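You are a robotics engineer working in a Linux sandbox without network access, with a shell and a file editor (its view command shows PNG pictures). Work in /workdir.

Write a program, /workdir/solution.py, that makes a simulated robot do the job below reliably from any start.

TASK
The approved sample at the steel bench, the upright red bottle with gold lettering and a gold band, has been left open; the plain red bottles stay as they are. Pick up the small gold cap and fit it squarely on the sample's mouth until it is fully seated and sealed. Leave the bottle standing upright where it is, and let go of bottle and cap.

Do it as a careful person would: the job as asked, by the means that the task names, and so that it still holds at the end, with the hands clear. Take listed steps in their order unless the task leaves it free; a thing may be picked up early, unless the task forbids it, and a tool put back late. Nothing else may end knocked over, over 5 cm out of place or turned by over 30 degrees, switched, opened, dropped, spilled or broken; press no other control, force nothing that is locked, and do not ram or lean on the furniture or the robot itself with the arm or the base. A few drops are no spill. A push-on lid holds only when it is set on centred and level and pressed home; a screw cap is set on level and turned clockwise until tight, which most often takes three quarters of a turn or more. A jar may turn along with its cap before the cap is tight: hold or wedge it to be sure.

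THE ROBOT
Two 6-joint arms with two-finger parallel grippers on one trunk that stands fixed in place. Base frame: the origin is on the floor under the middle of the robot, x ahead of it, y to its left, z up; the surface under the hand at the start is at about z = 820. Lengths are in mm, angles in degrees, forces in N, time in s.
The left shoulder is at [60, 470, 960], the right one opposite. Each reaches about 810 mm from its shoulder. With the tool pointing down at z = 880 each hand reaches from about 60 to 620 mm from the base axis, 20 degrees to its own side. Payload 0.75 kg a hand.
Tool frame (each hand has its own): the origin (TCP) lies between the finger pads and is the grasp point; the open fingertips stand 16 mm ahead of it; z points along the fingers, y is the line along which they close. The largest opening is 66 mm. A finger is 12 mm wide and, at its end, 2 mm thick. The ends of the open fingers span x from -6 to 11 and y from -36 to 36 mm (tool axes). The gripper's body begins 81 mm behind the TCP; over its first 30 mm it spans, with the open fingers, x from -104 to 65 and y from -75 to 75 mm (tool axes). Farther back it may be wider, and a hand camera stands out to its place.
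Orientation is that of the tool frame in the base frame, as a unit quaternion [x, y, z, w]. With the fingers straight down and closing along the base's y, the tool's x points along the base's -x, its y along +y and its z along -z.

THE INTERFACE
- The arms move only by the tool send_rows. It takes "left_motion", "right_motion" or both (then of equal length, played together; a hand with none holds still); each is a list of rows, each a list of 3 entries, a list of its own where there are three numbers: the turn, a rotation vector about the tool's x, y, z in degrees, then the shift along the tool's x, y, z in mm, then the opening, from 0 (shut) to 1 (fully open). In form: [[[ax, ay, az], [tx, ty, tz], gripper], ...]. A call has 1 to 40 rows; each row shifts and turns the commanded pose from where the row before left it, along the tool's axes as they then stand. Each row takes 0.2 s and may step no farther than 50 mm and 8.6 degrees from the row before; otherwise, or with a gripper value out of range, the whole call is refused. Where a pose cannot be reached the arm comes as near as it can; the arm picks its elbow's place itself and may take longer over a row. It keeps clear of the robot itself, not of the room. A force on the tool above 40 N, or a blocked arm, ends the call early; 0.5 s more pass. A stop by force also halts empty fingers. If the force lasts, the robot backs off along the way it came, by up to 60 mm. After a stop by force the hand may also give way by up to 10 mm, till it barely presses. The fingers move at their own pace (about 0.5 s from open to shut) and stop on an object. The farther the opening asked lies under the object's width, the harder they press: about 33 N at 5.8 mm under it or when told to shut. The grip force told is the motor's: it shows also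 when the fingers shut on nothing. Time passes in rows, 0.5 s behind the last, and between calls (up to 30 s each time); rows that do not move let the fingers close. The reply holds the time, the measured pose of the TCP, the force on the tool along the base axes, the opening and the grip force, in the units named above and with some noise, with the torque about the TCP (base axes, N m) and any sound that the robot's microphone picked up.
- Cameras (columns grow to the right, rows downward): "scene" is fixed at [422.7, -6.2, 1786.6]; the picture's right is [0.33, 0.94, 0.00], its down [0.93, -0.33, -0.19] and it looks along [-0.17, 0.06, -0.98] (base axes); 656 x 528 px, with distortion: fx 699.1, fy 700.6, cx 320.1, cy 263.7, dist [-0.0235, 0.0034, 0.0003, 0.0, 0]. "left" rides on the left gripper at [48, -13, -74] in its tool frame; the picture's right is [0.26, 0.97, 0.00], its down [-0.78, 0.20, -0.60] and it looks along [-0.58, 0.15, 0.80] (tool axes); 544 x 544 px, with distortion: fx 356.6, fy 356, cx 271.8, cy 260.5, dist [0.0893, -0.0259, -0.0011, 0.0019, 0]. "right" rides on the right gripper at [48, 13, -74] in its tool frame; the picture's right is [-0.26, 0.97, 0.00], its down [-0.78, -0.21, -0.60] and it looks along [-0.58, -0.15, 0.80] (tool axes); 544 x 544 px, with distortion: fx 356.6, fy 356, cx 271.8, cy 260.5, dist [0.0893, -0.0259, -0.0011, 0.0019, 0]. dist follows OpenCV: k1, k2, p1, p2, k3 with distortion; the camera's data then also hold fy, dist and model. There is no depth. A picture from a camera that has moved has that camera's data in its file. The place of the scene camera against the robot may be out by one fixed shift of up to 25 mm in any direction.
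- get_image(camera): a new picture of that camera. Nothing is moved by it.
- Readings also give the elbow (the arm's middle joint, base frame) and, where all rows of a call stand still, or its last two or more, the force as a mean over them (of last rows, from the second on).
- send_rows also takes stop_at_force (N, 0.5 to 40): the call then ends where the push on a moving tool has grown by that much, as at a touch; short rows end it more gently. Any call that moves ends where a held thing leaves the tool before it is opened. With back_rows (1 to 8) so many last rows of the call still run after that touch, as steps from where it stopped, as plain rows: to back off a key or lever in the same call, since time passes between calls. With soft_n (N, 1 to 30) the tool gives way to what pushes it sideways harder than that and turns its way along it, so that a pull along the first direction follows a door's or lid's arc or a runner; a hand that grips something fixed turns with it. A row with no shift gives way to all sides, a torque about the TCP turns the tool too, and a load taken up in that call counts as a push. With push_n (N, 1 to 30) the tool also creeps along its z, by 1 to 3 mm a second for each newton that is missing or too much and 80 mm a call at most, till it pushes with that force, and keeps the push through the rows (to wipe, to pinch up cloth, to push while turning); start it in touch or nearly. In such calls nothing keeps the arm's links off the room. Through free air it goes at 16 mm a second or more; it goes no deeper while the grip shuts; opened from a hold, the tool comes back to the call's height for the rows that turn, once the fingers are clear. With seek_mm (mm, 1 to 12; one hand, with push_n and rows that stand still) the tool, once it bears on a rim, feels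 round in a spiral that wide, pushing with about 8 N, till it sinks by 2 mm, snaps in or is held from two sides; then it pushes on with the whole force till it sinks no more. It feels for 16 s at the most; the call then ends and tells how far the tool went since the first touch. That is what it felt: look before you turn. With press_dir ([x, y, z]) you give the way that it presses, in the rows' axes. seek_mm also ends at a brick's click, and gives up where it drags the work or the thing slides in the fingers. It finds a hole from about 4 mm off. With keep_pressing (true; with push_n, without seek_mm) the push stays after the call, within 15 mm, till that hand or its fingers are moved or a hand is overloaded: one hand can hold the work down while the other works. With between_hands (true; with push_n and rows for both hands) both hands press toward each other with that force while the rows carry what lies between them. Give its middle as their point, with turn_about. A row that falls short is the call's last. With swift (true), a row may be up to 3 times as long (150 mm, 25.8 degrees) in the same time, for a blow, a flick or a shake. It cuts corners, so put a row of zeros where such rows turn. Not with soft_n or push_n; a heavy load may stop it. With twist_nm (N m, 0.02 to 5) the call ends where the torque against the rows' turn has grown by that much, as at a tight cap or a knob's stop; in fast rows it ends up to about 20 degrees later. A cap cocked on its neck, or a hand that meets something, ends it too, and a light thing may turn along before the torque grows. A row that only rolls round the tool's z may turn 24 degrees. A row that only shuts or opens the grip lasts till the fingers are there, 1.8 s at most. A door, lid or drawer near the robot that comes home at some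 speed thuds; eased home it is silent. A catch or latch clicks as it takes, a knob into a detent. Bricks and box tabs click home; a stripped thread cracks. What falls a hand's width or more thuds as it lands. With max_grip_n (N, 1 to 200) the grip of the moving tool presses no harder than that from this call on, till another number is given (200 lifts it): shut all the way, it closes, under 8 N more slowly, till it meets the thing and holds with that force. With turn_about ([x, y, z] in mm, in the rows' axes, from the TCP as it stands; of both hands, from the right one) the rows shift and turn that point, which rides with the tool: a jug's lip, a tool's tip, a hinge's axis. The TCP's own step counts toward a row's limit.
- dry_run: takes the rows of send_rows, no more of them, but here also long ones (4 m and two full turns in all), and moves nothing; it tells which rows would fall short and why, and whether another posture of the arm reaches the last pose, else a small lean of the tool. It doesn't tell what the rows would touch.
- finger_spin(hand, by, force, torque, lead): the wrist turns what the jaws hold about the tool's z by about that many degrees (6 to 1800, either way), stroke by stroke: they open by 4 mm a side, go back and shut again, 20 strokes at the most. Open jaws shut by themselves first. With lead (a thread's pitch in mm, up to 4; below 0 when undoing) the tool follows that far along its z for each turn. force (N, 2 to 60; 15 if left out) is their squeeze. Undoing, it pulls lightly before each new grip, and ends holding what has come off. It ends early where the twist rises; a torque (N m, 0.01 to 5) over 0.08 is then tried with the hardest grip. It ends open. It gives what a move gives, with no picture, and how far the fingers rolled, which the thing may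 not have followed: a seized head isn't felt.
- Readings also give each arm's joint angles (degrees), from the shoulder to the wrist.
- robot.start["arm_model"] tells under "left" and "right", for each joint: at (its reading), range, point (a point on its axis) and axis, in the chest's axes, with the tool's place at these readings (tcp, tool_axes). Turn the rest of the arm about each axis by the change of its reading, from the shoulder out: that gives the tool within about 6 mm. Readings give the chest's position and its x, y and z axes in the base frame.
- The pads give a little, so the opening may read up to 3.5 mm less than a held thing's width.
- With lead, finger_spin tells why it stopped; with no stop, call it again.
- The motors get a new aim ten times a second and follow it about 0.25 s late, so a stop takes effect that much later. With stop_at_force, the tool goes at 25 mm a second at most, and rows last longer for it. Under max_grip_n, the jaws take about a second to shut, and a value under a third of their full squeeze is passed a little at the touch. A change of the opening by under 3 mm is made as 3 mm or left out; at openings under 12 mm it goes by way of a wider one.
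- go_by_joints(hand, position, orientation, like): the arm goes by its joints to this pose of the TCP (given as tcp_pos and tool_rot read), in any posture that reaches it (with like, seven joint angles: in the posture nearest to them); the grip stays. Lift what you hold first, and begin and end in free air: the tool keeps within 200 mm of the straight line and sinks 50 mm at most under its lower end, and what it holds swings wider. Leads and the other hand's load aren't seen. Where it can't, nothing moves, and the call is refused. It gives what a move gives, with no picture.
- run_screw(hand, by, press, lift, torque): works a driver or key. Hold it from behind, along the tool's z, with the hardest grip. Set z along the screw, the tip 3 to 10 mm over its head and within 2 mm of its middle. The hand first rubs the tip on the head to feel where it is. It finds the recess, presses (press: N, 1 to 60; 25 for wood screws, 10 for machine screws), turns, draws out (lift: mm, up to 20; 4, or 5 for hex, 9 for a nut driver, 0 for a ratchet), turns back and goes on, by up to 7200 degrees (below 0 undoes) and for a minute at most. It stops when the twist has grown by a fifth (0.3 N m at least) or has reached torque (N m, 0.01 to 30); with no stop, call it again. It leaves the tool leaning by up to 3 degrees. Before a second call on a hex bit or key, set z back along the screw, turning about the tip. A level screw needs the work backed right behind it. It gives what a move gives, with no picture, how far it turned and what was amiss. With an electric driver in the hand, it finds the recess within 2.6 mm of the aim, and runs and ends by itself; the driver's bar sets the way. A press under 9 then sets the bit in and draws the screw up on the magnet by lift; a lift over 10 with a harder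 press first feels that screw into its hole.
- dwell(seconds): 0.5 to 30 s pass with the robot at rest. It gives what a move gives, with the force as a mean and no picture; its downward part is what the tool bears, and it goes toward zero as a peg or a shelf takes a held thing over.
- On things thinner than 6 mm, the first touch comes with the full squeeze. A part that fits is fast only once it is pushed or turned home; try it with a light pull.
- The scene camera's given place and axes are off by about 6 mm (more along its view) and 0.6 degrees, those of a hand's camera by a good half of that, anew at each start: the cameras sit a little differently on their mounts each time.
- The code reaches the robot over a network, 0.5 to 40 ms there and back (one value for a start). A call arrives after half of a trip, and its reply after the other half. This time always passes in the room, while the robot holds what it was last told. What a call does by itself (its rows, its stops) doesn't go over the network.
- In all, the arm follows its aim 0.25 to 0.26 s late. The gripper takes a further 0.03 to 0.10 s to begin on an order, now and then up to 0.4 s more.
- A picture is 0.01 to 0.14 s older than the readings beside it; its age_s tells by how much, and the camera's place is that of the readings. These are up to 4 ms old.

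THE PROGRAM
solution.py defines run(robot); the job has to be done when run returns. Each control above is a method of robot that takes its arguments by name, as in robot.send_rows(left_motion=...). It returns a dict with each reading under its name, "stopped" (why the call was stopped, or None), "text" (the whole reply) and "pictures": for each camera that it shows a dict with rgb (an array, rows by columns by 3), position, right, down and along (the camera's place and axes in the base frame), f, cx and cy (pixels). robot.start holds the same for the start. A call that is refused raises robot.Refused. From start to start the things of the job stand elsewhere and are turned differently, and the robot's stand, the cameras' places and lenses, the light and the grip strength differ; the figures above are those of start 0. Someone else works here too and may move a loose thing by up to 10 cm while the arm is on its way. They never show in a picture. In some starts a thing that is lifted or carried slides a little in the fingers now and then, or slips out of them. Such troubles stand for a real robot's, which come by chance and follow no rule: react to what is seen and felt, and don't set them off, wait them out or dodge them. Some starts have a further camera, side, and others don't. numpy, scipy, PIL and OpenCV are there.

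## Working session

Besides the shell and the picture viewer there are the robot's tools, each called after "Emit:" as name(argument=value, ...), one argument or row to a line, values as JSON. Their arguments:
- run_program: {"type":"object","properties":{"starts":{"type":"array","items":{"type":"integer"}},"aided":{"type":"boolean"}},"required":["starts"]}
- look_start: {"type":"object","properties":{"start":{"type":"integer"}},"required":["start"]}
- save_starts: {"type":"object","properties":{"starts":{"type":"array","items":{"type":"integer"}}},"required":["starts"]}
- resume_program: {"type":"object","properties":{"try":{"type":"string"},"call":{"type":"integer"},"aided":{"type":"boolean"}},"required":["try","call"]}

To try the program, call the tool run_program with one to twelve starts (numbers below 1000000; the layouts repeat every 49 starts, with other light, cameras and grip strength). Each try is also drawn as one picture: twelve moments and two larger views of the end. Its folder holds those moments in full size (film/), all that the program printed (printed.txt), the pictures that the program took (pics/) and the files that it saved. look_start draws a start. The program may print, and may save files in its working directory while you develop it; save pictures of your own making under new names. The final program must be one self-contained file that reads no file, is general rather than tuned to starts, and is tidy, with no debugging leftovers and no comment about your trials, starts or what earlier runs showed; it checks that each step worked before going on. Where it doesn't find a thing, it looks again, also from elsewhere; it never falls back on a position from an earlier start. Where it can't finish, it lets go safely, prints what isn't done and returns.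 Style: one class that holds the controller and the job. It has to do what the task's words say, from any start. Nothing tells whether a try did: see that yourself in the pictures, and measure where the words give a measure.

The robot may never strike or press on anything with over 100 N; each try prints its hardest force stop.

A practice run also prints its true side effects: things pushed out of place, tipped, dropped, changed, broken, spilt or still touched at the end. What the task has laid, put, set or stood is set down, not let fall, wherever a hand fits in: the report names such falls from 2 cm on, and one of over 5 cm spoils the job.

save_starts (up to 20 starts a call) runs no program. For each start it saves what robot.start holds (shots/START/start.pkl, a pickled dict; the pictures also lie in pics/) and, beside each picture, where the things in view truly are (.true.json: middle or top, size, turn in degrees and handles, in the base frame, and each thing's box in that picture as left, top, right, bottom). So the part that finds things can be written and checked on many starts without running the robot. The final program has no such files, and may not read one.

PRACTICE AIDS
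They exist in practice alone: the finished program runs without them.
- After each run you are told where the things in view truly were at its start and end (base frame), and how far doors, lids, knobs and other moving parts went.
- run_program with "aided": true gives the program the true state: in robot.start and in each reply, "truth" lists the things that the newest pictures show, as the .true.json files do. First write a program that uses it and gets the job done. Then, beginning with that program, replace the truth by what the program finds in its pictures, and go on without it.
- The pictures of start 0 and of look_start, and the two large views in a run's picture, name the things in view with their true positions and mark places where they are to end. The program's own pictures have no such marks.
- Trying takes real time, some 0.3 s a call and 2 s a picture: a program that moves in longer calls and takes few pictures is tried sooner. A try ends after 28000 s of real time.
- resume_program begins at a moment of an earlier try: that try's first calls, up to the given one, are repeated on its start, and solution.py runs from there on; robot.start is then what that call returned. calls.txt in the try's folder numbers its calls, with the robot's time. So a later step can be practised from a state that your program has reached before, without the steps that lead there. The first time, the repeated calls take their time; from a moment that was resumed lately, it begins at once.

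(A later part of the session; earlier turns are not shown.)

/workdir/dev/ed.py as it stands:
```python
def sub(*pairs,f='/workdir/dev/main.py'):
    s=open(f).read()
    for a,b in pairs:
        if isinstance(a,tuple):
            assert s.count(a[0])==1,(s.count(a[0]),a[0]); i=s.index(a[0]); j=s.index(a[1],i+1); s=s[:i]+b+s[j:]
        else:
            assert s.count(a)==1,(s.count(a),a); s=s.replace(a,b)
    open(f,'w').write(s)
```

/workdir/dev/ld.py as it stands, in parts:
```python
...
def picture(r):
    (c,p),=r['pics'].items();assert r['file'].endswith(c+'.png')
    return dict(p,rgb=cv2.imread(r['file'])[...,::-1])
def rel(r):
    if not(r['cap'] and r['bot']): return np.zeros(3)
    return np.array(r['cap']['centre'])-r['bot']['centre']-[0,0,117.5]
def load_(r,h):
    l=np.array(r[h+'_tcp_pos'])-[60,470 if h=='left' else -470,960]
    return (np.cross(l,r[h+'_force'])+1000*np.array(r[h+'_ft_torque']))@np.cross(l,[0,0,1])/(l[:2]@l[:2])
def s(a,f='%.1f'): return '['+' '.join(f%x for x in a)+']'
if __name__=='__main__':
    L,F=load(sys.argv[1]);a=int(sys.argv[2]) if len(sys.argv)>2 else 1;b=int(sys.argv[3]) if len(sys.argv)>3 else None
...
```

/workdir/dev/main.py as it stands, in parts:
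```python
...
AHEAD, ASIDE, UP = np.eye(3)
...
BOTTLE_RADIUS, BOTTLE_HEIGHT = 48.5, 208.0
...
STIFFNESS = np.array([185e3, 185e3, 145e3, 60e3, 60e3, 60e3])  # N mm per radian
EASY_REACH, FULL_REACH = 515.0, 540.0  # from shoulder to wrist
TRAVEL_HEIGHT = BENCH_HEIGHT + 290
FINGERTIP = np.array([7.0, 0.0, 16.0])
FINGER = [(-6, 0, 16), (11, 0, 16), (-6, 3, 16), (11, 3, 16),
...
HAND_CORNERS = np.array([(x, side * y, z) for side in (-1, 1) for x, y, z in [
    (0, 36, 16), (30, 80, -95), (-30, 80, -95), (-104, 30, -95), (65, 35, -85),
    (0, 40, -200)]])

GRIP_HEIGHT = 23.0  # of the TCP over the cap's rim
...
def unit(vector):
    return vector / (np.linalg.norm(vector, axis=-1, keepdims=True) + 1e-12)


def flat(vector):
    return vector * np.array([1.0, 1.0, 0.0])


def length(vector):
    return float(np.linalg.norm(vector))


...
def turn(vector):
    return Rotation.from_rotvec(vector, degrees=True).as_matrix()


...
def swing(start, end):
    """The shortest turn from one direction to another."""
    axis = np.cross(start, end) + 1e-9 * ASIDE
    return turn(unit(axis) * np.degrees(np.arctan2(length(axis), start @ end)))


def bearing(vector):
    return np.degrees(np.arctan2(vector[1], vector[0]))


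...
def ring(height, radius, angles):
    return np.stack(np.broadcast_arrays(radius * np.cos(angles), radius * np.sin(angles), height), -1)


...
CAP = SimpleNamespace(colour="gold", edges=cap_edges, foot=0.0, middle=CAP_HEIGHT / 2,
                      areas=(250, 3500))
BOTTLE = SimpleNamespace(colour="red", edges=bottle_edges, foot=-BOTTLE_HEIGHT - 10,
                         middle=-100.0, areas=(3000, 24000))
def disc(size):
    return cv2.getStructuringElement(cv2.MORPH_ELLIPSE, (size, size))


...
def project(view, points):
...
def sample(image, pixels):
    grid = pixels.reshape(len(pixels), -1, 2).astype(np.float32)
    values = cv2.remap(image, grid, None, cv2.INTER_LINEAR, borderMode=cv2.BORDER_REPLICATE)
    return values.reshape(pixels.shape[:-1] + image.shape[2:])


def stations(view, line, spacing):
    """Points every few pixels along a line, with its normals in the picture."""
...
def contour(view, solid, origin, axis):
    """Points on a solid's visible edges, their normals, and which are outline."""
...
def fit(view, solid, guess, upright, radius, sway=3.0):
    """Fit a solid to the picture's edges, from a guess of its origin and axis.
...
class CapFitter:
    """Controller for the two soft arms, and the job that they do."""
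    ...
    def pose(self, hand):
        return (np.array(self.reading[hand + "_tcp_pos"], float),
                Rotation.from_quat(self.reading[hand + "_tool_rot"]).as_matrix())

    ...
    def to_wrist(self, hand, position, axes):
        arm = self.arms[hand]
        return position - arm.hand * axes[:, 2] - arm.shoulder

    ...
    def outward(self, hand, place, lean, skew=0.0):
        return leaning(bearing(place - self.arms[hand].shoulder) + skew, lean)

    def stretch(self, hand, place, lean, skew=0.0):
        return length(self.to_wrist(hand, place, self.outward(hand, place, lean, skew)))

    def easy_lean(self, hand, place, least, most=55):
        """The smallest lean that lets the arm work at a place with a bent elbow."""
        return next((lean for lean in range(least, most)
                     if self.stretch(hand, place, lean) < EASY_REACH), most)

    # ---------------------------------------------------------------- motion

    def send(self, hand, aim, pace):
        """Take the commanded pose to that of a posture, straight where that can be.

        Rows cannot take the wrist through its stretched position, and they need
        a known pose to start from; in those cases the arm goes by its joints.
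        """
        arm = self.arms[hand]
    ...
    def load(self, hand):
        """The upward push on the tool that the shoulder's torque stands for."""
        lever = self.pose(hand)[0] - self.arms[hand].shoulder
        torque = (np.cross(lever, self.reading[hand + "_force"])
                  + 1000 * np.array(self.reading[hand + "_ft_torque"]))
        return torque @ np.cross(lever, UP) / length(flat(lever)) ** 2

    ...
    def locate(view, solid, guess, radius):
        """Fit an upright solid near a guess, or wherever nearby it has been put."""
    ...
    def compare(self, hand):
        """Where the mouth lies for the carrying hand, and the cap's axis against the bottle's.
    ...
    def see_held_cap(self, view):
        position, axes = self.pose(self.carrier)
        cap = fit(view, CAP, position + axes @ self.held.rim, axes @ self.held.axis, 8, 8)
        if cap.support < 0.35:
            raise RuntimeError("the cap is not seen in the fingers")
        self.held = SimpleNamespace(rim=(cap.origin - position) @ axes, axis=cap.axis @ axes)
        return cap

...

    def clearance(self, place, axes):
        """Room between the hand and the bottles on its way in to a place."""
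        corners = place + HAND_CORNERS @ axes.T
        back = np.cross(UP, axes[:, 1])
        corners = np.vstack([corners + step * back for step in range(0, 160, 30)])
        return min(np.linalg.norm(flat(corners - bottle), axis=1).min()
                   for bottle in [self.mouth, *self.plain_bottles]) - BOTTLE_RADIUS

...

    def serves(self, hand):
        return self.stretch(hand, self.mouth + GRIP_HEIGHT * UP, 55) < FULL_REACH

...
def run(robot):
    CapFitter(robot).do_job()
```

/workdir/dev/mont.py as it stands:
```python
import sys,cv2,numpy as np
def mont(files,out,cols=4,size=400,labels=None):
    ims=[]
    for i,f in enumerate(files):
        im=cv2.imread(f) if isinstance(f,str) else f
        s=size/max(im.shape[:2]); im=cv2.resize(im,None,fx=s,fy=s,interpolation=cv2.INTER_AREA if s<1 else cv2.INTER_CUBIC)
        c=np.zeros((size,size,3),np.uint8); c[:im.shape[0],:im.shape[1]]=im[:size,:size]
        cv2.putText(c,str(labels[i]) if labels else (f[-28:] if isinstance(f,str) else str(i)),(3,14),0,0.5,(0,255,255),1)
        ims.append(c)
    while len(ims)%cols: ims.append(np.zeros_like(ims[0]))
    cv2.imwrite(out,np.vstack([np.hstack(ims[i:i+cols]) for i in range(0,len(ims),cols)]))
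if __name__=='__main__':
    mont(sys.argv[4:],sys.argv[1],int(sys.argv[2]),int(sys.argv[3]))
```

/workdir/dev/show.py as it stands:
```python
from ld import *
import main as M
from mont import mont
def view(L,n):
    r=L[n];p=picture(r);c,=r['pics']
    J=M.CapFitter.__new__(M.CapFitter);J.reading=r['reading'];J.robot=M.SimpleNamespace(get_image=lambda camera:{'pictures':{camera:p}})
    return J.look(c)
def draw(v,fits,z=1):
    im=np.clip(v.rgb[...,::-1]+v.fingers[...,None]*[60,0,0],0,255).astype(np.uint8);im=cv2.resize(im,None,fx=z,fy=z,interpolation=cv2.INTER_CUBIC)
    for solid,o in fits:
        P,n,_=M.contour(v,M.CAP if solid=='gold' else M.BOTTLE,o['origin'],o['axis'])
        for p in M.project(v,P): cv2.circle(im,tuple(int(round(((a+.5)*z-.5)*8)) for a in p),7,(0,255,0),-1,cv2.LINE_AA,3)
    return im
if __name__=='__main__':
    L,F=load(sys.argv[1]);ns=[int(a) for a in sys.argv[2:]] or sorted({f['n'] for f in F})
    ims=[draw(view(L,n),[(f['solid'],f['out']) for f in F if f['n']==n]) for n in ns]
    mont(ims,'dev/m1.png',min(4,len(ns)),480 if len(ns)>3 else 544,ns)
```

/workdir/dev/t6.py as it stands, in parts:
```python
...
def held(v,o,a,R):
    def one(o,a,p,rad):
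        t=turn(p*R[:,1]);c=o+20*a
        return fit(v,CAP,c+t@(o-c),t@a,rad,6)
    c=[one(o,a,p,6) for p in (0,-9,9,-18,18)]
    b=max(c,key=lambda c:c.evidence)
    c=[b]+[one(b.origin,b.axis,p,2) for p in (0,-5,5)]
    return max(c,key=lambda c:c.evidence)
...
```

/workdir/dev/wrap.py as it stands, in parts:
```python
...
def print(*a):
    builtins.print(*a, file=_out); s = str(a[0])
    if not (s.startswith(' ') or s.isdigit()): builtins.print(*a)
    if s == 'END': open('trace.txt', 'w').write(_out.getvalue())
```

```bash
cd /workdir && cat > dev/e.py <<'E'
from ed import sub
sub(("from types import SimpleNamespace","from itertools import product\nfrom types import SimpleNamespace"),
("(-29.3, 26.8), (-24.5, 17.6)]\n","""(-29.3, 26.8), (-24.5, 17.6)]
NECK_BORE = [(-19.4, 8.68), (-0.69, 9.2), (-0.24, 9.73), (0.0, 10.9)]
NECK_WALL = [(0.0, 10.9), (-0.38, 12.95), (-1.6, 13.23), (-3.42, 13.0), (-4.74, 13.11),
             (-6.38, 13.61), (-6.9, 13.85), (-8.32, 13.29), (-10.87, 12.55), (-13.16, 12.62),
             (-15.6, 14.37), (-18.97, 14.88), (-20.22, 13.65)]
"""),
(("def mirror_plane","def patches"),'''def neck_lines(view, mouth, axis, spacing):
    """Points where the sight grazes the glass neck, with their normals in the picture."""
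    axes = swing(UP, axis)
    eye = (view.origin - mouth) @ axes
    parts = []
    for profile, side in product((np.array(NECK_BORE), np.array(NECK_WALL)), (-1, 1)):
        rise, flare = np.diff(profile, axis=0).T
        cosines = (profile[1:, 1] + flare / rise * (eye[2] - profile[1:, 0])) / length(eye[:2])
        angles = np.radians(bearing(eye)) + side * np.arccos(cosines.clip(-1, 1))
        knots = np.c_[np.repeat(profile, 2, axis=0)[1:-1], np.repeat(angles, 2)]
        line = ring(*np.linspace(knots[:-1], knots[1:], 8, axis=1).reshape(-1, 3).T)
        parts.append(stations(view, mouth + line @ axes.T, spacing))
    return [np.concatenate(part) for part in zip(*parts)]


def fit_neck(view, mouth, axis, cap):
    """Fit the glass neck, which shows only as dark lines, in the view past the cap.

    The result holds origin, axis, and how far they stand out against the next best.
    """
    grey = cv2.GaussianBlur(np.log(view.rgb.mean(2) + 20), (0, 0), 1.0)
    bends = np.dstack([cv2.Sobel(grey, -1, *order) for order in ((2, 0), (1, 1), (0, 2))])
    bends /= np.sqrt(cv2.GaussianBlur(bends ** 2 @ (1, 2, 1), (0, 0), 2.5))[..., None] + 0.012
    hidden = np.pad(np.zeros_like(grey[2:, 2:]), 1, constant_values=1)
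    outline = project(view, contour(view, CAP, cap.origin, cap.axis)[0])
    cv2.fillConvexPoly(hidden, cv2.convexHull(outline.astype(np.int32)), 1)
    bends[cv2.dilate(hidden, disc(9)) > 0] = 0
    sight = unit(mouth - view.origin)
    side = unit(np.cross(UP, sight))
    shifts, tilts = [side, np.cross(sight, side), sight], [side, np.cross(side, UP)]
    wide = np.array(list(product(np.arange(-8, 8.1, 0.4), np.arange(-5, 5.1, 0.5),
                                 (-3, 0, 3), (0,), (-2.5, 0, 2.5))))
    close = np.array(list(product((0, -1, 1), repeat=5))) * (0.2, 0.3, 1.2, 1.5, 1.0)
    for trials in [wide] + [close * scale for scale in np.geomspace(1, 0.15, 10)]:
        points, normals = neck_lines(view, mouth, axis, 8 if trials is wide else 3)
        middle, turns = mouth - 10 * axis, turn(trials[:, 3:] @ tilts)
        middles = middle + trials[:, :3] @ shifts
        pixels = project(view, middles[:, None] + (points - middle) @ turns.transpose(0, 2, 1))
        x, y = normals.T
        scores = (sample(bends, pixels) * np.c_[x * x, 2 * x * y, y * y]).sum((1, 2))
        best = scores.argmax()
        axis = turns[best] @ axis
        mouth = middles[best] + 10 * axis
        if trials is wide:
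            rivals = np.linalg.norm((wide - wide[best])[:, :2] / (1.5, 2.5), axis=1) > 1
            lead = scores[best] / (scores[rivals].max() + 1e-6)
    return SimpleNamespace(origin=mouth, axis=axis, lead=lead)


'''),
(("        cap = fit(view, CAP, position + axes @ self.held.rim","        if cap.support < 0.35"),'''        cap = SimpleNamespace(origin=position + axes @ self.held.rim, axis=axes @ self.held.axis)
        for pivots, radius in (((0, -9, 9, -18, 18), 6), ((0, -5, 5), 2)):
            grip = cap.origin + GRIP_HEIGHT * cap.axis
            trials = [turn(pivot * axes[:, 1]) @ cap.axis for pivot in pivots]
            cap = max((fit(view, CAP, grip - GRIP_HEIGHT * axis, axis, radius, 6) for axis in trials),
                      key=lambda found: found.support * found.evidence)
'''))
E
python3 dev/e.py; cat > dev/rn.py <<'E'
"""replay the three fits of compare() and store them"""
from show import *
from main import *
import glob
from multiprocessing import Pool
def replay(run):
    cv2.setNumThreads(1)
    L,F=load(run);out=[]
    for r in L:
        if 'gap' not in r or not r['cap'] or np.hypot(*rel(r)[:2])>10: continue
        a,b=L[r['n']-1],r;(h,),(o,)=a['pics'],b['pics']
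        f=[f for f in F if f['n']==a['n']][0];own,oth=view(L,a['n']),view(L,b['n'])
        J=CapFitter.__new__(CapFitter);J.reading=r['reading'];J.carrier=h
        p,R=J.pose(h);J.held=SimpleNamespace(rim=(f['guess']-p)@R,axis=f['up']@R)
        cap=J.see_held_cap(own);bot=J.locate(oth,BOTTLE,[f for f in F if f['n']==b['n']][0]['guess'],20);far=fit(oth,CAP,cap.origin,cap.axis,30,5)
        fr=swing(bot.axis,UP);g=fr@(far.origin-bot.origin);ax=fr@far.axis
        neck=fit_neck(own,cap.origin-g,swing(ax,UP)@cap.axis,cap)
        out.append(SimpleNamespace(run=run[5:],n=r['n'],T=rel(r),tilt=r['cap']['tilt'],cap=cap,bot=bot,far=far,neck=neck,eye=own.origin,eye2=oth.origin,R=R))
    return out
if __name__=='__main__':
    D=sum(Pool(2).map(replay,sys.argv[1:]),[]);pickle.dump(D,open('dev/rn.pkl','wb'))
E
cat > dev/rn2.py <<'E'
from ld import *
from main import *
D=pickle.load(open('dev/rn.pkl','rb'));R={}
for d in D:
    ray=unit(flat(d.cap.origin-d.eye));B=np.array([np.cross(UP,ray),ray,UP])
    f1=swing(d.bot.axis,UP);f2=swing(d.neck.axis,UP)
    R.setdefault(d.run,[]).append(np.r_[B@(f1@(d.far.origin-d.bot.origin)-d.T),B@(f2@(d.cap.origin-d.neck.origin)-d.T),np.degrees(B[:2]@(f1@d.far.axis-f2@d.cap.axis)),np.degrees(length(flat(f1@d.far.axis)))-d.tilt,np.degrees(length(flat(f2@d.cap.axis)))-d.tilt,d.neck.lead,d.T[2]])
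A=[]
for k,x in R.items():
    x=np.array(x);l=x[:,10];x=x[(l>1.3)];m=x.mean(0);e=x.std(0);A.append(x)
    print(k,len(x),'obs',s(m[:3]),s(e[:3]),'own',s(m[3:6]),s(e[3:6]),'dax',s(m[6:8]),s(e[6:8]),'tilt',s(m[8:10]),'lead',s(sorted(l)[:3]))
A=np.vstack([a[:4] for a in A]);print(s(A.mean(0),'%.2f'),s(A.std(0),'%.2f'))
E
time OMP_NUM_THREADS=1 python3 dev/rn.py runs/009_* runs/01[34]_*; python3 dev/rn2.py
```

```text
009_start0 30 obs [3.1 -0.3 -1.2] [0.8 0.3 0.5] own [0.3 -0.3 -0.1] [0.4 0.5 0.3] dax [2.0 0.3] [0.3 1.2] tilt [-1.2 0.3] lead [1.2 1.2 1.3]
009_start7 16 obs [-2.9 -0.0 0.1] [1.1 0.5 0.3] own [0.1 0.2 -0.6] [0.4 0.6 0.4] dax [1.3 0.0] [0.3 0.9] tilt [-0.4 0.3] lead [1.0 1.2 1.2]
013_start0 3 obs [-1.9 -0.7 -0.2] [2.5 0.4 0.4] own [0.0 0.2 -0.3] [0.6 0.2 0.4] dax [0.5 -1.2] [0.3 0.8] tilt [-0.5 0.3] lead [1.7 2.2 2.2]
013_start11 2 obs [-0.0 -1.2 -0.9] [0.7 0.1 0.1] own [0.3 0.5 -0.4] [0.2 0.1 0.2] dax [-0.8 -0.4] [0.1 0.0] tilt [0.7 0.5] lead [1.8 2.7]
013_start15 11 obs [1.1 -0.8 -0.8] [0.8 0.4 0.4] own [0.7 0.2 0.0] [0.3 0.5 0.3] dax [1.4 -0.2] [0.3 0.4] tilt [-1.1 -0.5] lead [1.5 1.6 1.7]
013_start26 3 obs [-4.7 -0.2 1.1] [0.2 0.1 0.2] own [0.4 0.4 -0.3] [0.3 0.3 0.5] dax [0.5 -0.2] [0.2 0.4] tilt [0.3 0.2] lead [1.9 2.3 2.4]
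014_start10 5 obs [-1.7 -0.9 0.9] [0.4 0.3 0.4] own [0.5 0.7 -0.2] [0.8 1.0 0.6] dax [0.7 -0.5] [1.2 0.3] tilt [-0.8 0.1] lead [1.8 2.1 2.3]
014_start12 3 obs [-7.5 3.4 2.2] [0.7 0.3 0.1] own [-0.4 0.1 -0.3] [0.2 0.2 0.8] dax [-0.7 1.7] [0.5 1.5] tilt [0.8 1.0] lead [1.3 1.8 1.9]
014_start14 2 obs [-0.5 0.5 -0.1] [0.2 0.1 0.1] own [0.5 0.3 0.3] [0.4 0.2 0.2] dax [1.3 -1.0] [0.2 0.3] tilt [-1.4 -0.2] lead [1.9 2.5]
014_start16 9 obs [-3.7 -1.5 0.8] [0.5 1.4 0.5] own [0.1 -1.1 -0.4] [0.5 2.2 0.7] dax [0.5 -0.3] [1.0 2.3] tilt [-0.1 0.8] lead [1.1 1.2 1.2]
014_start3 3 obs [-4.0 -0.1 0.6] [0.6 0.5 0.3] own [-0.3 0.3 0.2] [0.1 0.4 0.3] dax [0.7 -0.8] [0.1 0.4] tilt [0.1 0.2] lead [2.2 2.2 2.4]
014_start4 3 obs [-2.7 -0.9 0.3] [0.6 0.5 0.1] own [0.4 -0.6 -0.1] [0.1 0.9 0.5] dax [-0.0 -0.5] [0.3 1.7] tilt [-0.4 1.0] lead [1.6 2.1 2.7]
014_start5 2 obs [-0.8 0.4 0.3] [0.0 0.8 0.3] own [0.3 0.8 -0.5] [0.1 0.3 0.5] dax [-3.1 0.8] [0.1 2.0] tilt [1.4 1.9] lead [1.2 2.0 2.3]
014_start6 3 obs [-1.4 -1.0 0.6] [1.9 0.2 0.6] own [-0.0 -0.4 0.1] [0.4 0.3 0.2] dax [0.4 -1.6] [0.5 0.8] tilt [0.0 0.4] lead [2.0 2.3 2.7]
014_start8 3 obs [-4.2 -1.0 0.8] [0.3 0.3 0.3] own [0.3 -0.2 0.2] [0.4 0.2 0.3] dax [0.2 -0.7] [0.1 0.5] tilt [-0.6 0.1] lead [2.1 2.7 3.0]
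[-2.07 -0.36 0.24 0.21 0.02 -0.15 0.48 -0.35 -0.28 0.25 2.23 13.44] [2.95 1.35 1.03 0.52 1.21 0.46 1.12 1.25 0.88 0.94 0.43 3.24]
real	0m49.585s
user	1m29.883s
sys	0m6.347s
```

```bash
cd /workdir && cat > dev/t7.py <<'E'
from ld import *
from main import *
import glob
# kinematic consistency and free-air stalls while lowering
U=[];
for run in sorted(glob.glob('runs/01[34]_*')):
    L,F=load(run);o=[];prev=None;un=0;seq=[]
    for r in L:
        if 'hand' not in r: continue
        h=r['hand'];p=np.array(r[h+'_tcp_pos'])
        if 'dip' in r['tag'] or 'centre' in r['tag']:
            f=[f for f in F if f['by']=='see_held_cap' and f['n']<r['n']][-1];q=L[f['n']]['reading']
            loc=(f['out']['origin']-q[h+'_tcp_pos'])@Rotation.from_quat(q[h+'_tool_rot']).as_matrix()
            rim=p+Rotation.from_quat(r[h+'_tool_rot']).as_matrix()@loc
            if 'lower' in r['tag']: seq.append('%.0f:%.1f/%.0f'%(rel(r)[2],prev[2]-p[2],load_(r,h)))
            if rel(r)[2]>1:o.append(rim-rel(r))
        prev=p
    if o: print(run[9:],s(np.std(o,0),'%.2f'),*seq[-22:])
E
python3 dev/t7.py
```

```text
start0 [0.34 0.50 0.52] 12:2.8/2 12:-0.5/5 10:4.2/5 6:1.8/5 4:3.7/5 4:0.0/5 2:0.4/6 2:0.0/5 2:0.0/4 2:0.0/4 2:1.3/5 -2:3.1/3 -4:1.9/5 -6:3.2/5 -10:2.8/5 -14:4.6/4 -16:2.3/5 -20:3.1/5 -22:1.8/6 -22:0.3/8 -22:0.3/9
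start11 [0.37 0.33 0.22] 16:3.0/6 14:1.8/6 10:3.4/6 8:1.2/7 4:4.5/6 4:0.1/5 2:1.7/7 2:0.1/6 2:0.0/5 -0:2.7/6 -2:2.5/6 -6:2.7/6 -8:2.4/6 -10:3.1/6 -14:4.4/6 -16:1.8/5 -20:3.5/6 -22:0.8/8 -22:0.2/11 -22:0.3/13
start15 [0.40 0.32 0.47] 2:0.1/2 2:0.5/3 0:1.5/2 0:0.0/3 16:0.0/1 12:4.1/1 10:2.4/1 8:1.3/1 6:2.8/1 4:1.3/2 4:1.3/1 0:2.9/2 -2:3.3/2 -8:4.4/1 -8:1.3/1 -14:5.1/1 -14:-0.4/1 -16:3.1/1 -20:3.8/2 -20:0.9/2 -22:-0.2/2 -22:0.0/4
start26 [0.49 0.42 0.30] 12:2.5/1 8:4.7/-3 6:1.2/2 4:2.9/1 0:3.3/1 -4:4.4/1 -8:3.3/1 -8:0.7/1 -8:0.5/2 -12:3.8/2 -16:2.8/1 -18:3.0/1 -20:1.9/2 -22:1.4/2 -22:0.0/5 -22:0.1/7
start10 [0.43 0.30 0.51] 14:3.2/7 10:3.2/6 8:1.6/6 6:2.9/5 4:2.5/6 4:0.3/6 2:0.5/6 2:0.1/5 0:2.7/6 -4:3.2/6 -6:2.7/5 -12:5.2/5 -12:1.5/6 -16:3.1/6 -18:2.8/6 -20:2.3/7 -20:0.0/8 -20:0.1/10 -22:1.1/12
start12 [0.32 0.41 0.34] 14:1.0/6 8:6.1/4 6:2.1/5 2:5.5/5 0:1.0/7 -0:0.9/9 -2:1.1/10 -4:3.0/7 -6:1.7/8 -8:1.4/10 -10:2.7/9 -12:3.3/8 -14:1.2/6 -18:4.6/7 -20:2.6/7 -20:0.1/9 -22:1.3/11 -22:1.5/13 -22:2.8/14 -22:0.1/14 -22:1.3/13
start14 [0.30 0.30 0.21] 14:2.1/5 8:5.7/5 4:4.4/5 4:-0.2/5 2:2.2/4 -0:3.4/5 -2:1.2/5 -6:3.4/1 -8:1.7/4 -10:1.7/6 -14:4.0/6 -16:2.1/5 -18:3.9/5 -20:1.5/5 -22:1.0/9 -22:0.4/10 -22:-0.1/11
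start16 [1.84 0.75 1.02] 6:3.2/4 4:1.6/6 2:2.9/3 2:0.0/4 0:1.1/5 0:0.1/6 0:0.0/7 16:1.4/5 12:3.8/5 8:2.5/5 6:2.8/5 4:2.4/5 0:3.1/5 -2:3.2/5 -6:2.6/6 -8:3.2/5 -12:3.1/6 -16:3.4/5 -20:2.6/5 -20:1.5/7 -20:0.0/7 -20:0.0/8
start3 [0.35 0.51 0.24] 16:0.4/1 12:2.8/2 12:0.4/3 12:1.1/3 10:1.6/3 4:5.3/3 -0:4.8/1 -2:1.7/3 -6:2.7/3 -8:1.8/3 -8:0.1/4 -8:0.9/4 -12:4.1/3 -14:1.8/4 -16:1.5/5 -20:5.0/3 -20:-0.5/4 -22:1.3/5 -22:0.0/7
start4 [0.32 0.40 0.60] 12:2.2/4 8:5.2/4 8:0.7/5 4:3.6/6 2:1.4/5 -0:2.3/7 -0:0.5/9 -6:5.8/3 -10:2.8/6 -10:0.0/6 -10:0.5/8 -10:0.4/8
start5 [0.43 0.46 0.55] 8:6.6/5 4:2.4/1 4:0.5/0 2:1.4/3 2:1.0/4 -2:3.5/6 -4:2.9/5 -8:3.3/6 -10:2.0/7 -12:2.2/7 -14:2.5/5 -18:4.1/7 -22:2.6/8 -22:0.4/9 -22:-0.1/13 -22:0.3/14
start6 [0.37 0.39 0.26] 16:0.1/6 10:5.0/6 8:3.0/3 4:3.2/4 4:0.4/6 2:2.5/5 -2:3.1/4 -2:1.1/5 -4:2.2/5 -10:4.5/4 -12:2.5/5 -14:1.5/5 -16:3.4/5 -20:3.3/5 -20:0.9/7 -22:0.4/10 -22:0.5/12
start8 [0.28 0.68 0.50] 12:2.6/4 12:1.8/5 8:3.3/5 6:1.2/4 6:1.2/3 4:1.6/4 -2:5.9/4 -4:2.1/5 -6:1.1/6 -10:4.1/4 -12:1.9/6 -16:5.3/2 -18:1.0/5 -20:3.0/5 -22:0.6/9 -22:0.1/10 -22:0.0/11
```

```bash
cd /workdir && for s in 12 4 3 6 8 10 14 16; do echo == $s; python3 dev/ld.py runs/014_start$s | grep -B$([ $s = 12 ] && echo 6 || echo 1) -E "bear_down|let_go|press_home|heard" | cut -c1-170 | sed 's/lag\[[^]]*\]//; s/<press_home//'; done
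```

```text
== 12
43 l lower<dip [390.6 35.9 1054.3] F[2 -3 8] L6 w35  T[-3.0 2.0 -13.5] 11 1
44 l lower<dip [390.1 36.0 1049.7] F[2 -4 9] L7 w35  T[-2.0 2.0 -18.5] 9 1
45 l lower<dip [391.0 35.0 1047.1] F[-1 1 7] L7 w35  T[-2.0 1.0 -19.5] 6 1
46 l lower<dip [391.5 34.1 1047.0] F[3 -2 10] L9 w35  T[-1.0 1.0 -20.5] 5 1
47 l lower<dip [392.0 33.6 1045.7] F[5 -5 13] L11 w35  T[-1.0 0.0 -21.5] 2 0
48 l lower<dip [393.1 33.2 1044.2] F[11 -12 16] L13 w35  T[-1.0 0.0 -21.5] 2 0
49 l lower<dip [392.0 34.8 1041.4] F[11 -13 17] L14 w35  T[-1.0 1.0 -22.5] 0 0 heard: snap
50 l lower<dip [391.5 35.3 1041.3] F[12 -14 17] L14 w35  T[-1.0 0.0 -22.5] 1 1
51 l lower<dip [391.3 35.6 1040.0] F[11 -12 16] L13 w35  T[-1.0 0.0 -22.5] 1 1
52 l let_go [391.2 35.5 1040.1] F[-1 1 -1] L-1 w35  T[-1.0 0.0 -22.5] 1 1
53 l set_opening<let_go [391.5 35.7 1040.1] F[-3 4 -3] L-2 w66  T[0.0 0.0 -22.5] 0 0
54 l move [389.2 39.5 1075.6] F[0 -1 -10] L-9 w66  T[0.0 0.0 -22.5] 0 0
== 4
44 l lower<dip [345.8 -92.8 1048.3] F[1 -5 9] L8 w35  T[0.0 -3.0 -9.5] 13 0
45 l bear_down [345.8 -92.8 1048.1] F[1 -5 11] L10 w35  T[0.0 -2.0 -10.5] 13 0
46 l bear_down [345.7 -91.6 1041.1] F[0 -1 10] L10 w35  T[0.0 -2.0 -17.5] 8 0
47 l bear_down [346.1 -91.2 1037.8] F[1 0 12] L13 w35  T[0.0 -1.0 -20.5] 6 0
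48 l bear_down [346.1 -91.0 1036.3] F[1 -2 17] L17 w35  T[0.0 -1.0 -21.5] 5 0
49 l bear_down [346.1 -90.8 1036.1] F[-4 10 13] L16 w35  T[0.0 -1.0 -22.5] 4 0
50 l let_go [345.7 -91.2 1035.3] F[-4 7 -4] L-3 w35  T[0.0 0.0 -22.5] 0 0 heard: snap
51 l set_opening<let_go [345.7 -91.2 1035.4] F[-2 2 -2] L-1 w66  T[0.0 0.0 -22.5] 0 0
52 l move [341.4 -86.4 1068.8] F[1 0 -9] L-9 w66  T[0.0 0.0 -22.5] 0 0
53 l move [341.1 -86.0 1076.3] F[4 -8 -2] L-4 w66  T[0.0 0.0 -22.5] 0 0
== 3
49 l lower<dip [331.6 -114.0 1051.0] F[6 -14 10] L7 w35  T[1.0 -1.0 -21.5] 0 0
50 l bear_down [331.4 -113.6 1050.8] F[-7 18 1] L5 w35  T[1.0 0.0 -21.5] 1 0
51 l bear_down [331.5 -113.2 1050.6] F[-1 5 11] L12 w35  T[1.0 -1.0 -21.5] 1 0
52 l bear_down [331.3 -113.1 1050.2] F[1 -3 17] L17 w35  T[0.0 -1.0 -21.5] 1 0
53 l bear_down [330.8 -113.1 1045.3] F[3 -8 20] L19 w34  T[-1.0 1.0 -22.5] 0 0 heard: snap
54 l let_go [331.0 -113.1 1044.4] F[2 -5 0] L-1 w34  T[-1.0 0.0 -22.5] 0 0
55 l set_opening<let_go [330.8 -112.9 1044.0] F[2 -5 0] L-0 w66  T[0.0 0.0 -22.5] 0 0
56 l move [322.7 -105.0 1074.4] F[-0 -1 -9] L-8 w66  T[0.0 0.0 -22.5] 0 0
57 l move [320.3 -104.1 1078.3] F[7 -16 1] L-2 w66  T[0.0 0.0 -22.5] 0 0
== 6
45 l lower<dip [350.4 5.1 1042.0] F[6 -9 14] L12 w35  T[1.0 -1.0 -21.5] 1 0
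46 l bear_down [350.3 5.1 1042.0] F[1 -1 11] L10 w35  T[1.0 -1.0 -21.5] 1 0
47 l bear_down [349.8 5.2 1041.3] F[-2 2 11] L12 w35  T[1.0 -1.0 -21.5] 1 0
48 l bear_down [349.4 6.4 1037.7] F[3 -5 17] L16 w35  T[0.0 0.0 -21.5] 0 0
49 l bear_down [349.0 6.7 1034.4] F[2 -2 16] L17 w35  T[0.0 0.0 -21.5] 0 0
50 l bear_down [348.4 7.4 1031.3] F[-4 5 14] L15 w35  T[0.0 1.0 -21.5] 0 0
51 l let_go [348.4 7.3 1031.1] F[0 -1 -0] L-1 w35  T[0.0 0.0 -21.5] 0 0
52 l set_opening<let_go [348.4 7.3 1031.1] F[1 -0 -2] L-1 w66  T[0.0 0.0 -21.5] 0 0
53 l move [344.6 10.2 1065.5] F[1 -1 -9] L-8 w66  T[0.0 0.0 -21.5] 0 0
54 l set_opening [344.7 10.1 1065.9] F[0 1 -9] L-8 w0  T[0.0 0.0 -21.5] 0 0
55 l move [344.0 9.7 1063.2] F[9 -15 4] L0 w0  T[0.0 0.0 -21.5] 0 0
56 l move [344.3 9.6 1063.0] F[8 -10 13] L10 w0  T[0.0 0.0 -21.5] 0 0
57 l move [344.4 9.7 1063.0] F[2 -5 9] L8 w0  T[0.0 0.0 -21.5] 0 0
58 l move [344.5 9.9 1062.7] F[6 -12 15] L12 w0  T[0.0 0.0 -21.5] 0 0
59 l move [344.5 10.5 1062.7] F[7 -14 18] L14 w0  T[0.0 0.0 -21.5] 0 0
60 l lower [344.5 10.5 1062.8] F[6 -9 14] L12 w0  T[0.0 0.0 -21.5] 0 0
61 l lower [344.6 10.4 1062.6] F[8 -11 16] L13 w0  T[0.0 0.0 -21.5] 0 0
62 l lower [344.6 10.4 1062.5] F[7 -12 18] L15 w0  T[0.0 0.0 -21.5] 0 0
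63 l lower [344.5 10.6 1062.4] F[7 -11 21] L18 w0  T[0.0 0.0 -21.5] 0 0
64 l bear_down [344.4 10.7 1062.5] F[-1 2 8] L10 w0  T[0.0 0.0 -21.5] 0 0
65 l bear_down [344.2 10.7 1062.5] F[6 -9 19] L18 w0  T[0.0 0.0 -21.5] 0 0
66 l bear_down [344.1 11.1 1061.8] F[2 -4 18] L19 w0  T[0.0 1.0 -22.5] 0 0 heard: snap
67 l move [344.4 12.7 1064.9] F[-9 13 -8] L-4 w0  T[0.0 0.0 -22.5] 0 0
== 8
46 l lower<dip [342.8 -67.4 1054.2] F[5 -10 13] L11 w35  T[0.0 -1.0 -21.5] 1 0
47 l bear_down [342.8 -67.4 1054.2] F[-2 6 7] L8 w35  T[0.0 -1.0 -21.5] 1 0
48 l bear_down [342.6 -67.3 1054.0] F[4 -8 17] L15 w35  T[0.0 0.0 -21.5] 1 0
49 l bear_down [342.3 -67.0 1053.3] F[5 -11 21] L19 w35  T[0.0 -1.0 -21.5] 1 0
50 l bear_down [342.2 -65.8 1051.4] F[2 -4 21] L20 w35  T[0.0 0.0 -22.5] 0 0 heard: snap
51 l let_go [342.4 -65.8 1051.6] F[-2 4 -3] L-2 w35  T[0.0 0.0 -22.5] 0 0
52 l set_opening<let_go [342.0 -65.9 1051.5] F[-1 2 -3] L-2 w66  T[0.0 0.0 -22.5] 0 0
53 l move [339.2 -59.0 1083.4] F[0 -1 -8] L-8 w66  T[0.0 0.0 -22.5] 0 0
== 10
56 l lower<dip [395.6 -43.3 1045.5] F[8 -12 15] L12 w32  T[1.0 -1.0 -21.5] 2 0
57 l bear_down [395.6 -43.3 1045.5] F[2 -3 11] L9 w32  T[1.0 -1.0 -21.5] 2 0
58 l bear_down [395.6 -43.2 1045.3] F[5 -9 17] L15 w32  T[1.0 -1.0 -21.5] 2 0
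59 l bear_down [394.9 -42.4 1043.8] F[6 -9 18] L17 w32  T[0.0 -1.0 -21.5] 2 0
60 l bear_down [394.5 -41.7 1038.7] F[6 -8 21] L20 w32  T[-1.0 1.0 -21.5] 1 0
61 l bear_down [394.1 -40.9 1036.3] F[6 -7 23] L21 w32  T[-1.0 0.0 -21.5] 1 0
62 l let_go [394.3 -41.2 1036.8] F[5 -7 3] L1 w32  T[-1.0 0.0 -21.5] 1 0
63 l set_opening<let_go [394.3 -41.2 1036.8] F[4 -6 2] L1 w66  T[0.0 0.0 -21.5] 0 0
64 l move [388.2 -31.1 1074.0] F[-3 2 -10] L-8 w66  T[0.0 0.0 -21.5] 0 0
65 l set_opening [388.7 -30.6 1075.4] F[3 -6 -4] L-6 w0  T[0.0 0.0 -21.5] 0 0
66 l move [391.5 -30.8 1069.1] F[10 -15 14] L10 w0  T[0.0 0.0 -21.5] 0 0
67 l move [388.1 -29.3 1069.4] F[10 -13 3] L1 w0  T[0.0 0.0 -21.5] 0 0
68 l move [389.1 -28.9 1069.4] F[-10 14 -3] L0 w0  T[0.0 0.0 -21.5] 0 0
69 l move [389.9 -30.0 1069.5] F[-9 16 -4] L-0 w0  T[0.0 0.0 -21.5] 0 0
70 l move [389.9 -30.6 1069.0] F[5 -8 14] L11 w0  T[0.0 0.0 -21.5] 0 0
71 l lower [389.9 -30.6 1069.0] F[3 -5 11] L10 w0  T[0.0 0.0 -21.5] 0 0
72 l lower [390.1 -31.6 1068.7] F[8 -14 18] L14 w0  T[0.0 0.0 -21.5] 1 0
73 l lower [389.8 -30.8 1068.8] F[9 -14 18] L14 w0  T[0.0 0.0 -21.5] 1 0
74 l lower [389.1 -29.9 1068.4] F[8 -14 19] L15 w0  T[0.0 0.0 -21.5] 1 0
75 l bear_down [389.2 -29.8 1068.4] F[0 4 9] L11 w0  T[0.0 0.0 -21.5] 1 0
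76 l bear_down [388.2 -29.6 1067.6] F[2 -1 14] L15 w0  T[0.0 0.0 -22.5] 0 0 heard: snap
77 l move [389.2 -30.0 1069.8] F[-11 18 -8] L-3 w0  T[0.0 0.0 -22.5] 0 0
78 l move [388.7 -30.2 1071.6] F[-1 2 -9] L-8 w0  T[0.0 0.0 -22.5] 0 0
== 14
44 l lower<dip [339.7 -49.6 1047.5] F[6 -13 14] L11 w35  T[0.0 -1.0 -21.5] 2 0
45 l bear_down [339.7 -49.7 1047.6] F[-4 6 6] L7 w35  T[0.0 -1.0 -21.5] 2 0
46 l bear_down [339.7 -49.7 1046.4] F[4 -8 18] L16 w35  T[0.0 -1.0 -22.5] 2 0 heard: snap
47 l let_go [339.6 -49.8 1046.5] F[1 -0 1] L1 w35  T[0.0 0.0 -22.5] 1 0
48 l set_opening<let_go [339.3 -49.9 1046.4] F[-1 2 -3] L-2 w66  T[0.0 0.0 -22.5] 0 0
49 l move [335.5 -44.1 1078.2] F[3 -2 -7] L-7 w66  T[0.0 0.0 -22.5] 0 0
== 16
105 l Jlower<dip [350.1 -97.1 1039.1] F[0 -2 9] L8 w35  T[-1.0 0.0 -20.5] 4 0
106 l Jbear_down [350.1 -97.0 1038.8] F[-1 1 7] L8 w35  T[0.0 0.0 -20.5] 4 0
107 l Jbear_down [350.1 -96.8 1037.9] F[0 1 11] L12 w35  T[0.0 0.0 -21.5] 3 0
108 l Jbear_down [350.3 -96.4 1037.0] F[8 -10 19] L17 w35  T[0.0 1.0 -22.5] 1 0 heard: snap
109 l Jlet_go [350.2 -96.5 1036.8] F[1 -4 -0] L-1 w35  T[0.0 1.0 -22.5] 0 0
110 l set_opening<let_go [350.1 -96.5 1036.8] F[2 -4 -1] L-2 w66  T[0.0 0.0 -22.5] 0 0
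111 l Jmove [341.2 -84.7 1075.2] F[8 -16 -2] L-5 w66  T[0.0 0.0 -22.5] 0 0
```

```bash
cd /workdir && cat > dev/e.py <<'E'
from ed import sub
sub((("    def easy_lean","    # ---------------------------------------------------------------- motion"),'''    def easy_lean(self, hand, place, least=LEANS[0], skew=0.0):
        """The smallest lean that lets the arm work at a place with a bent elbow."""
        return next((lean for lean in range(least, LEANS[1], 2)
                     if self.stretch(hand, place, lean, skew) < EASY_REACH), LEANS[1])

'''),
("EASY_REACH, FULL_REACH = 515.0, 540.0  # from shoulder to wrist\n","EASY_REACH, FULL_REACH = 515.0, 540.0  # from shoulder to wrist\nLEANS = (40, 55)  # of a hand that holds the cap\n"),
(("    def clearance","    def serves"),'''    def clearance(self, hand, position, axes):
        """Room between the bottles and the hand and forearm, on the way in to a pose."""
        back = np.cross(UP, axes[:, 1])
        wrist = self.to_wrist(hand, position, axes)
        forearm = self.arms[hand].shoulder + wrist - np.outer((0, 60, 120), unit(wrist))
        parts = np.vstack([position + HAND_CORNERS @ axes.T, forearm])
        girths = np.r_[np.zeros(len(HAND_CORNERS)), [40] * 3]
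        parts = parts + np.outer(range(0, 130, 30), back)[:, None]
        return min((np.linalg.norm(flat(parts - bottle), axis=2) - girths).min()
                   for bottle in [self.mouth, *self.plain_bottles]) - BOTTLE_RADIUS

    def way_in(self, hand, place):
        """Lean and skew with which a hand best takes the cap at a place, and the room left."""
        grip, ways = place + GRIP_HEIGHT * UP, []
        least = self.easy_lean(hand, self.mouth + GRIP_HEIGHT * UP) if self.serves(hand) else LEANS[0]
        for skew in sorted(range(-50, 51, 10), key=abs):
            lean = self.easy_lean(hand, grip, least, skew)
            room = min(self.clearance(hand, grip, self.outward(hand, grip, lean, skew)),
                       AMPLE_ROOM + EASY_REACH - self.stretch(hand, grip, lean, skew))
            ways.append(SimpleNamespace(lean=lean, skew=skew, room=min(room, AMPLE_ROOM)))
            if room >= AMPLE_ROOM:
                break
        return max(ways, key=lambda way: way.room)

'''),
("(-104, 30, -95), (65, 35, -85),\n    (0, 40, -200)]])","(-104, 30, -95), (65, 35, -85)]])\nAMPLE_ROOM = 35.0"))
E
python3 dev/e.py; cat > dev/t8.py <<'E'
from ld import *
from main import *
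import json,time
for st in (5,9,11,17,19,32):
    S=pickle.load(open(f'shots/{st}/start.pkl','rb'));J=CapFitter(SimpleNamespace(start=S))
    T={}
    for f in glob.glob(f'shots/{st}/pics/*.true.json'):
        t=json.load(open(f))
        for o in (t.get('things',t) if isinstance(t,dict) else t):T[o['name']]=o
    b=np.array(T['approved sample bottle']['centre']);J.mouth=b+104*UP
    print(st,b,J.arms['right'].shoulder);t=time.time()
    for dx in range(60,-91,-25):
        print('%4d'%dx,*['%3d/%3d/%d'%(w.room,w.skew,w.lean) for dy in range(240,119,-20) for w in [J.way_in('right',flat(b)+(dx,dy,820))]])
print(time.time()-t)
E
python3 dev/t8.py
```

```text
5 [ 347. -150.  942.] [  59.9 -470.1  959.9]
  60  26/-30/55  35/-30/52  35/-40/52  31/-50/55  27/-50/46   8/-50/40 -10/-50/40
  35  35/-30/54  35/-30/44  35/-40/44  35/-50/46  28/-50/40   8/-50/40 -10/-50/40
  10  35/-20/42  35/-30/40  35/-30/40  35/-40/40  28/-50/40  10/-50/40  -7/-50/40
 -15  35/-20/40  35/-20/40  35/-30/40  35/-40/40  35/-50/40  19/-50/40   5/-50/40
 -40  35/-10/40  35/-20/40  35/-20/40  35/-30/40  35/-40/40  32/-50/40  22/-50/40
 -65  35/-10/40  35/-10/40  35/-10/40  35/-20/40  35/-30/40  35/-40/40  35/-50/40
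 -90  35/  0/40  35/-10/40  35/-10/40  35/-10/40  35/-20/40  35/-30/40  35/-40/40
9 [440. -74. 942.] [  59.9 -469.9  959.9]
  60 -59/  0/55 -46/-10/55 -30/-10/55 -23/-20/55 -21/-20/55 -16/-30/55 -17/-40/55
  35 -45/  0/55 -29/  0/55 -15/-10/55  -8/-20/55  -8/-30/55 -11/-30/55 -17/-40/55
  10 -32/  0/55 -18/  0/55  -1/-10/55   5/-20/55   6/-30/55   2/-40/55  -5/-50/55
 -15 -19/  0/55  -3/  0/55  11/-10/55  18/-20/55  20/-30/55  16/-40/55  11/-40/55
 -40  -7/  0/55  10/  0/55  24/-10/55  31/-20/55  33/-30/55  29/-40/55  23/-40/48
 -65   3/  0/55  21/  0/55  35/-10/55  35/-10/48  35/-20/44  35/-40/50  35/-50/55
 -90  14/  0/55  32/  0/55  35/  0/48  35/-10/42  35/-10/40  35/-20/40  35/-30/40
11 [ 440. -142.  942.] [  59.9 -470.1  960. ]
  60  -8/-10/55  -2/-20/55  13/-20/55  13/-30/55   7/-40/55   5/-40/55  -3/-50/55
  35   6/-10/55  13/-20/55  23/-20/55  27/-30/55  23/-40/55  14/-50/55   3/-50/55
  10  21/-10/55  27/-20/55  32/-20/52  34/-30/50  27/-40/52  29/-50/55   7/-50/46
 -15  35/-10/55  35/-20/52  35/-20/44  35/-30/44  33/-40/44  34/-50/46  16/-50/40
 -40  35/-10/50  35/-10/42  35/-10/40  35/-20/40  35/-40/40  35/-50/40  34/-50/40
 -65  35/  0/44  35/  0/40  35/-10/40  35/-10/40  35/-20/40  35/-40/40  35/-40/40
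 -90  35/  0/40  35/  0/40  35/  0/40  35/  0/40  35/-10/40  35/-20/40  35/-30/40
17 [440. -70. 942.] [  59.9 -470.   960. ]
  60 -63/  0/55 -46/  0/55 -33/  0/55 -27/-20/55 -22/-20/55 -17/-30/55 -18/-40/55
  35 -49/  0/55 -32/  0/55 -19/-10/55 -12/-20/55 -11/-30/55 -12/-30/55 -17/-40/55
  10 -35/  0/55 -19/  0/55  -5/-10/55   1/-20/55   3/-30/55   0/-40/55  -6/-40/55
 -15 -23/  0/55  -5/  0/55   8/-10/55  15/-20/55  16/-30/55  13/-40/55  10/-40/55
 -40 -11/  0/55   6/  0/55  20/-10/55  28/-20/55  30/-30/55  26/-40/55  25/-40/50
 -65   0/  0/55  18/  0/55  32/-10/55  35/-10/48  35/-20/46  35/-40/52  35/-40/42
 -90  10/  0/55  29/  0/55  35/  0/50  35/-10/44  35/-10/40  35/-20/40  35/-30/40
19 [ 440. -127.  942.] [  60.1 -469.9  959.9]
  60 -19/-10/55  -4/-10/55   2/-20/55   2/-30/55   4/-30/55   3/-40/55  -4/-50/55
  35  -5/-10/55   6/-10/55  17/-20/55  17/-30/55  12/-40/55   4/-40/55   2/-50/55
  10   9/-10/55  19/-10/55  31/-20/55  32/-30/55  27/-40/55  19/-50/55  16/-50/55
 -15  22/-10/55  32/-10/54  35/-20/50  35/-30/48  35/-40/50  34/-50/55  17/-50/42
 -40  35/-10/55  35/-10/48  35/-10/42  35/-20/40  35/-40/42  35/-50/44  33/-50/40
 -65  35/  0/48  35/  0/42  35/-10/40  35/-10/40  35/-20/40  35/-40/40  35/-40/40
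 -90  35/  0/44  35/  0/40  35/  0/40  35/  0/40  35/-10/40  35/-20/40  35/-30/40
32 [ 407. -150.  942.] [  59.8 -470.   960.1]
  60   8/-20/55  24/-20/55  24/-30/55  19/-40/55  19/-40/55  13/-50/55  -5/-50/50
  35  22/-20/55  32/-20/54  35/-30/54  35/-40/55  26/-50/55  13/-50/50  -7/-50/40
  10  35/-20/55  35/-20/48  35/-30/46  35/-40/46  35/-50/50  15/-50/40   0/-50/40
 -15  35/-10/46  35/-20/42  35/-20/40  35/-30/40  35/-50/40  25/-50/40  13/-50/40
 -40  35/-10/40  35/-10/40  35/-20/40  35/-20/40  35/-40/40  35/-50/40  31/-50/40
 -65  35/  0/40  35/-10/40  35/-10/40  35/-10/40  35/-20/40  35/-40/40  35/-40/40
 -90  35/  0/40  35/  0/40  35/  0/40  35/-10/40  35/-10/40  35/-20/40  35/-30/40
0.05363941192626953
```

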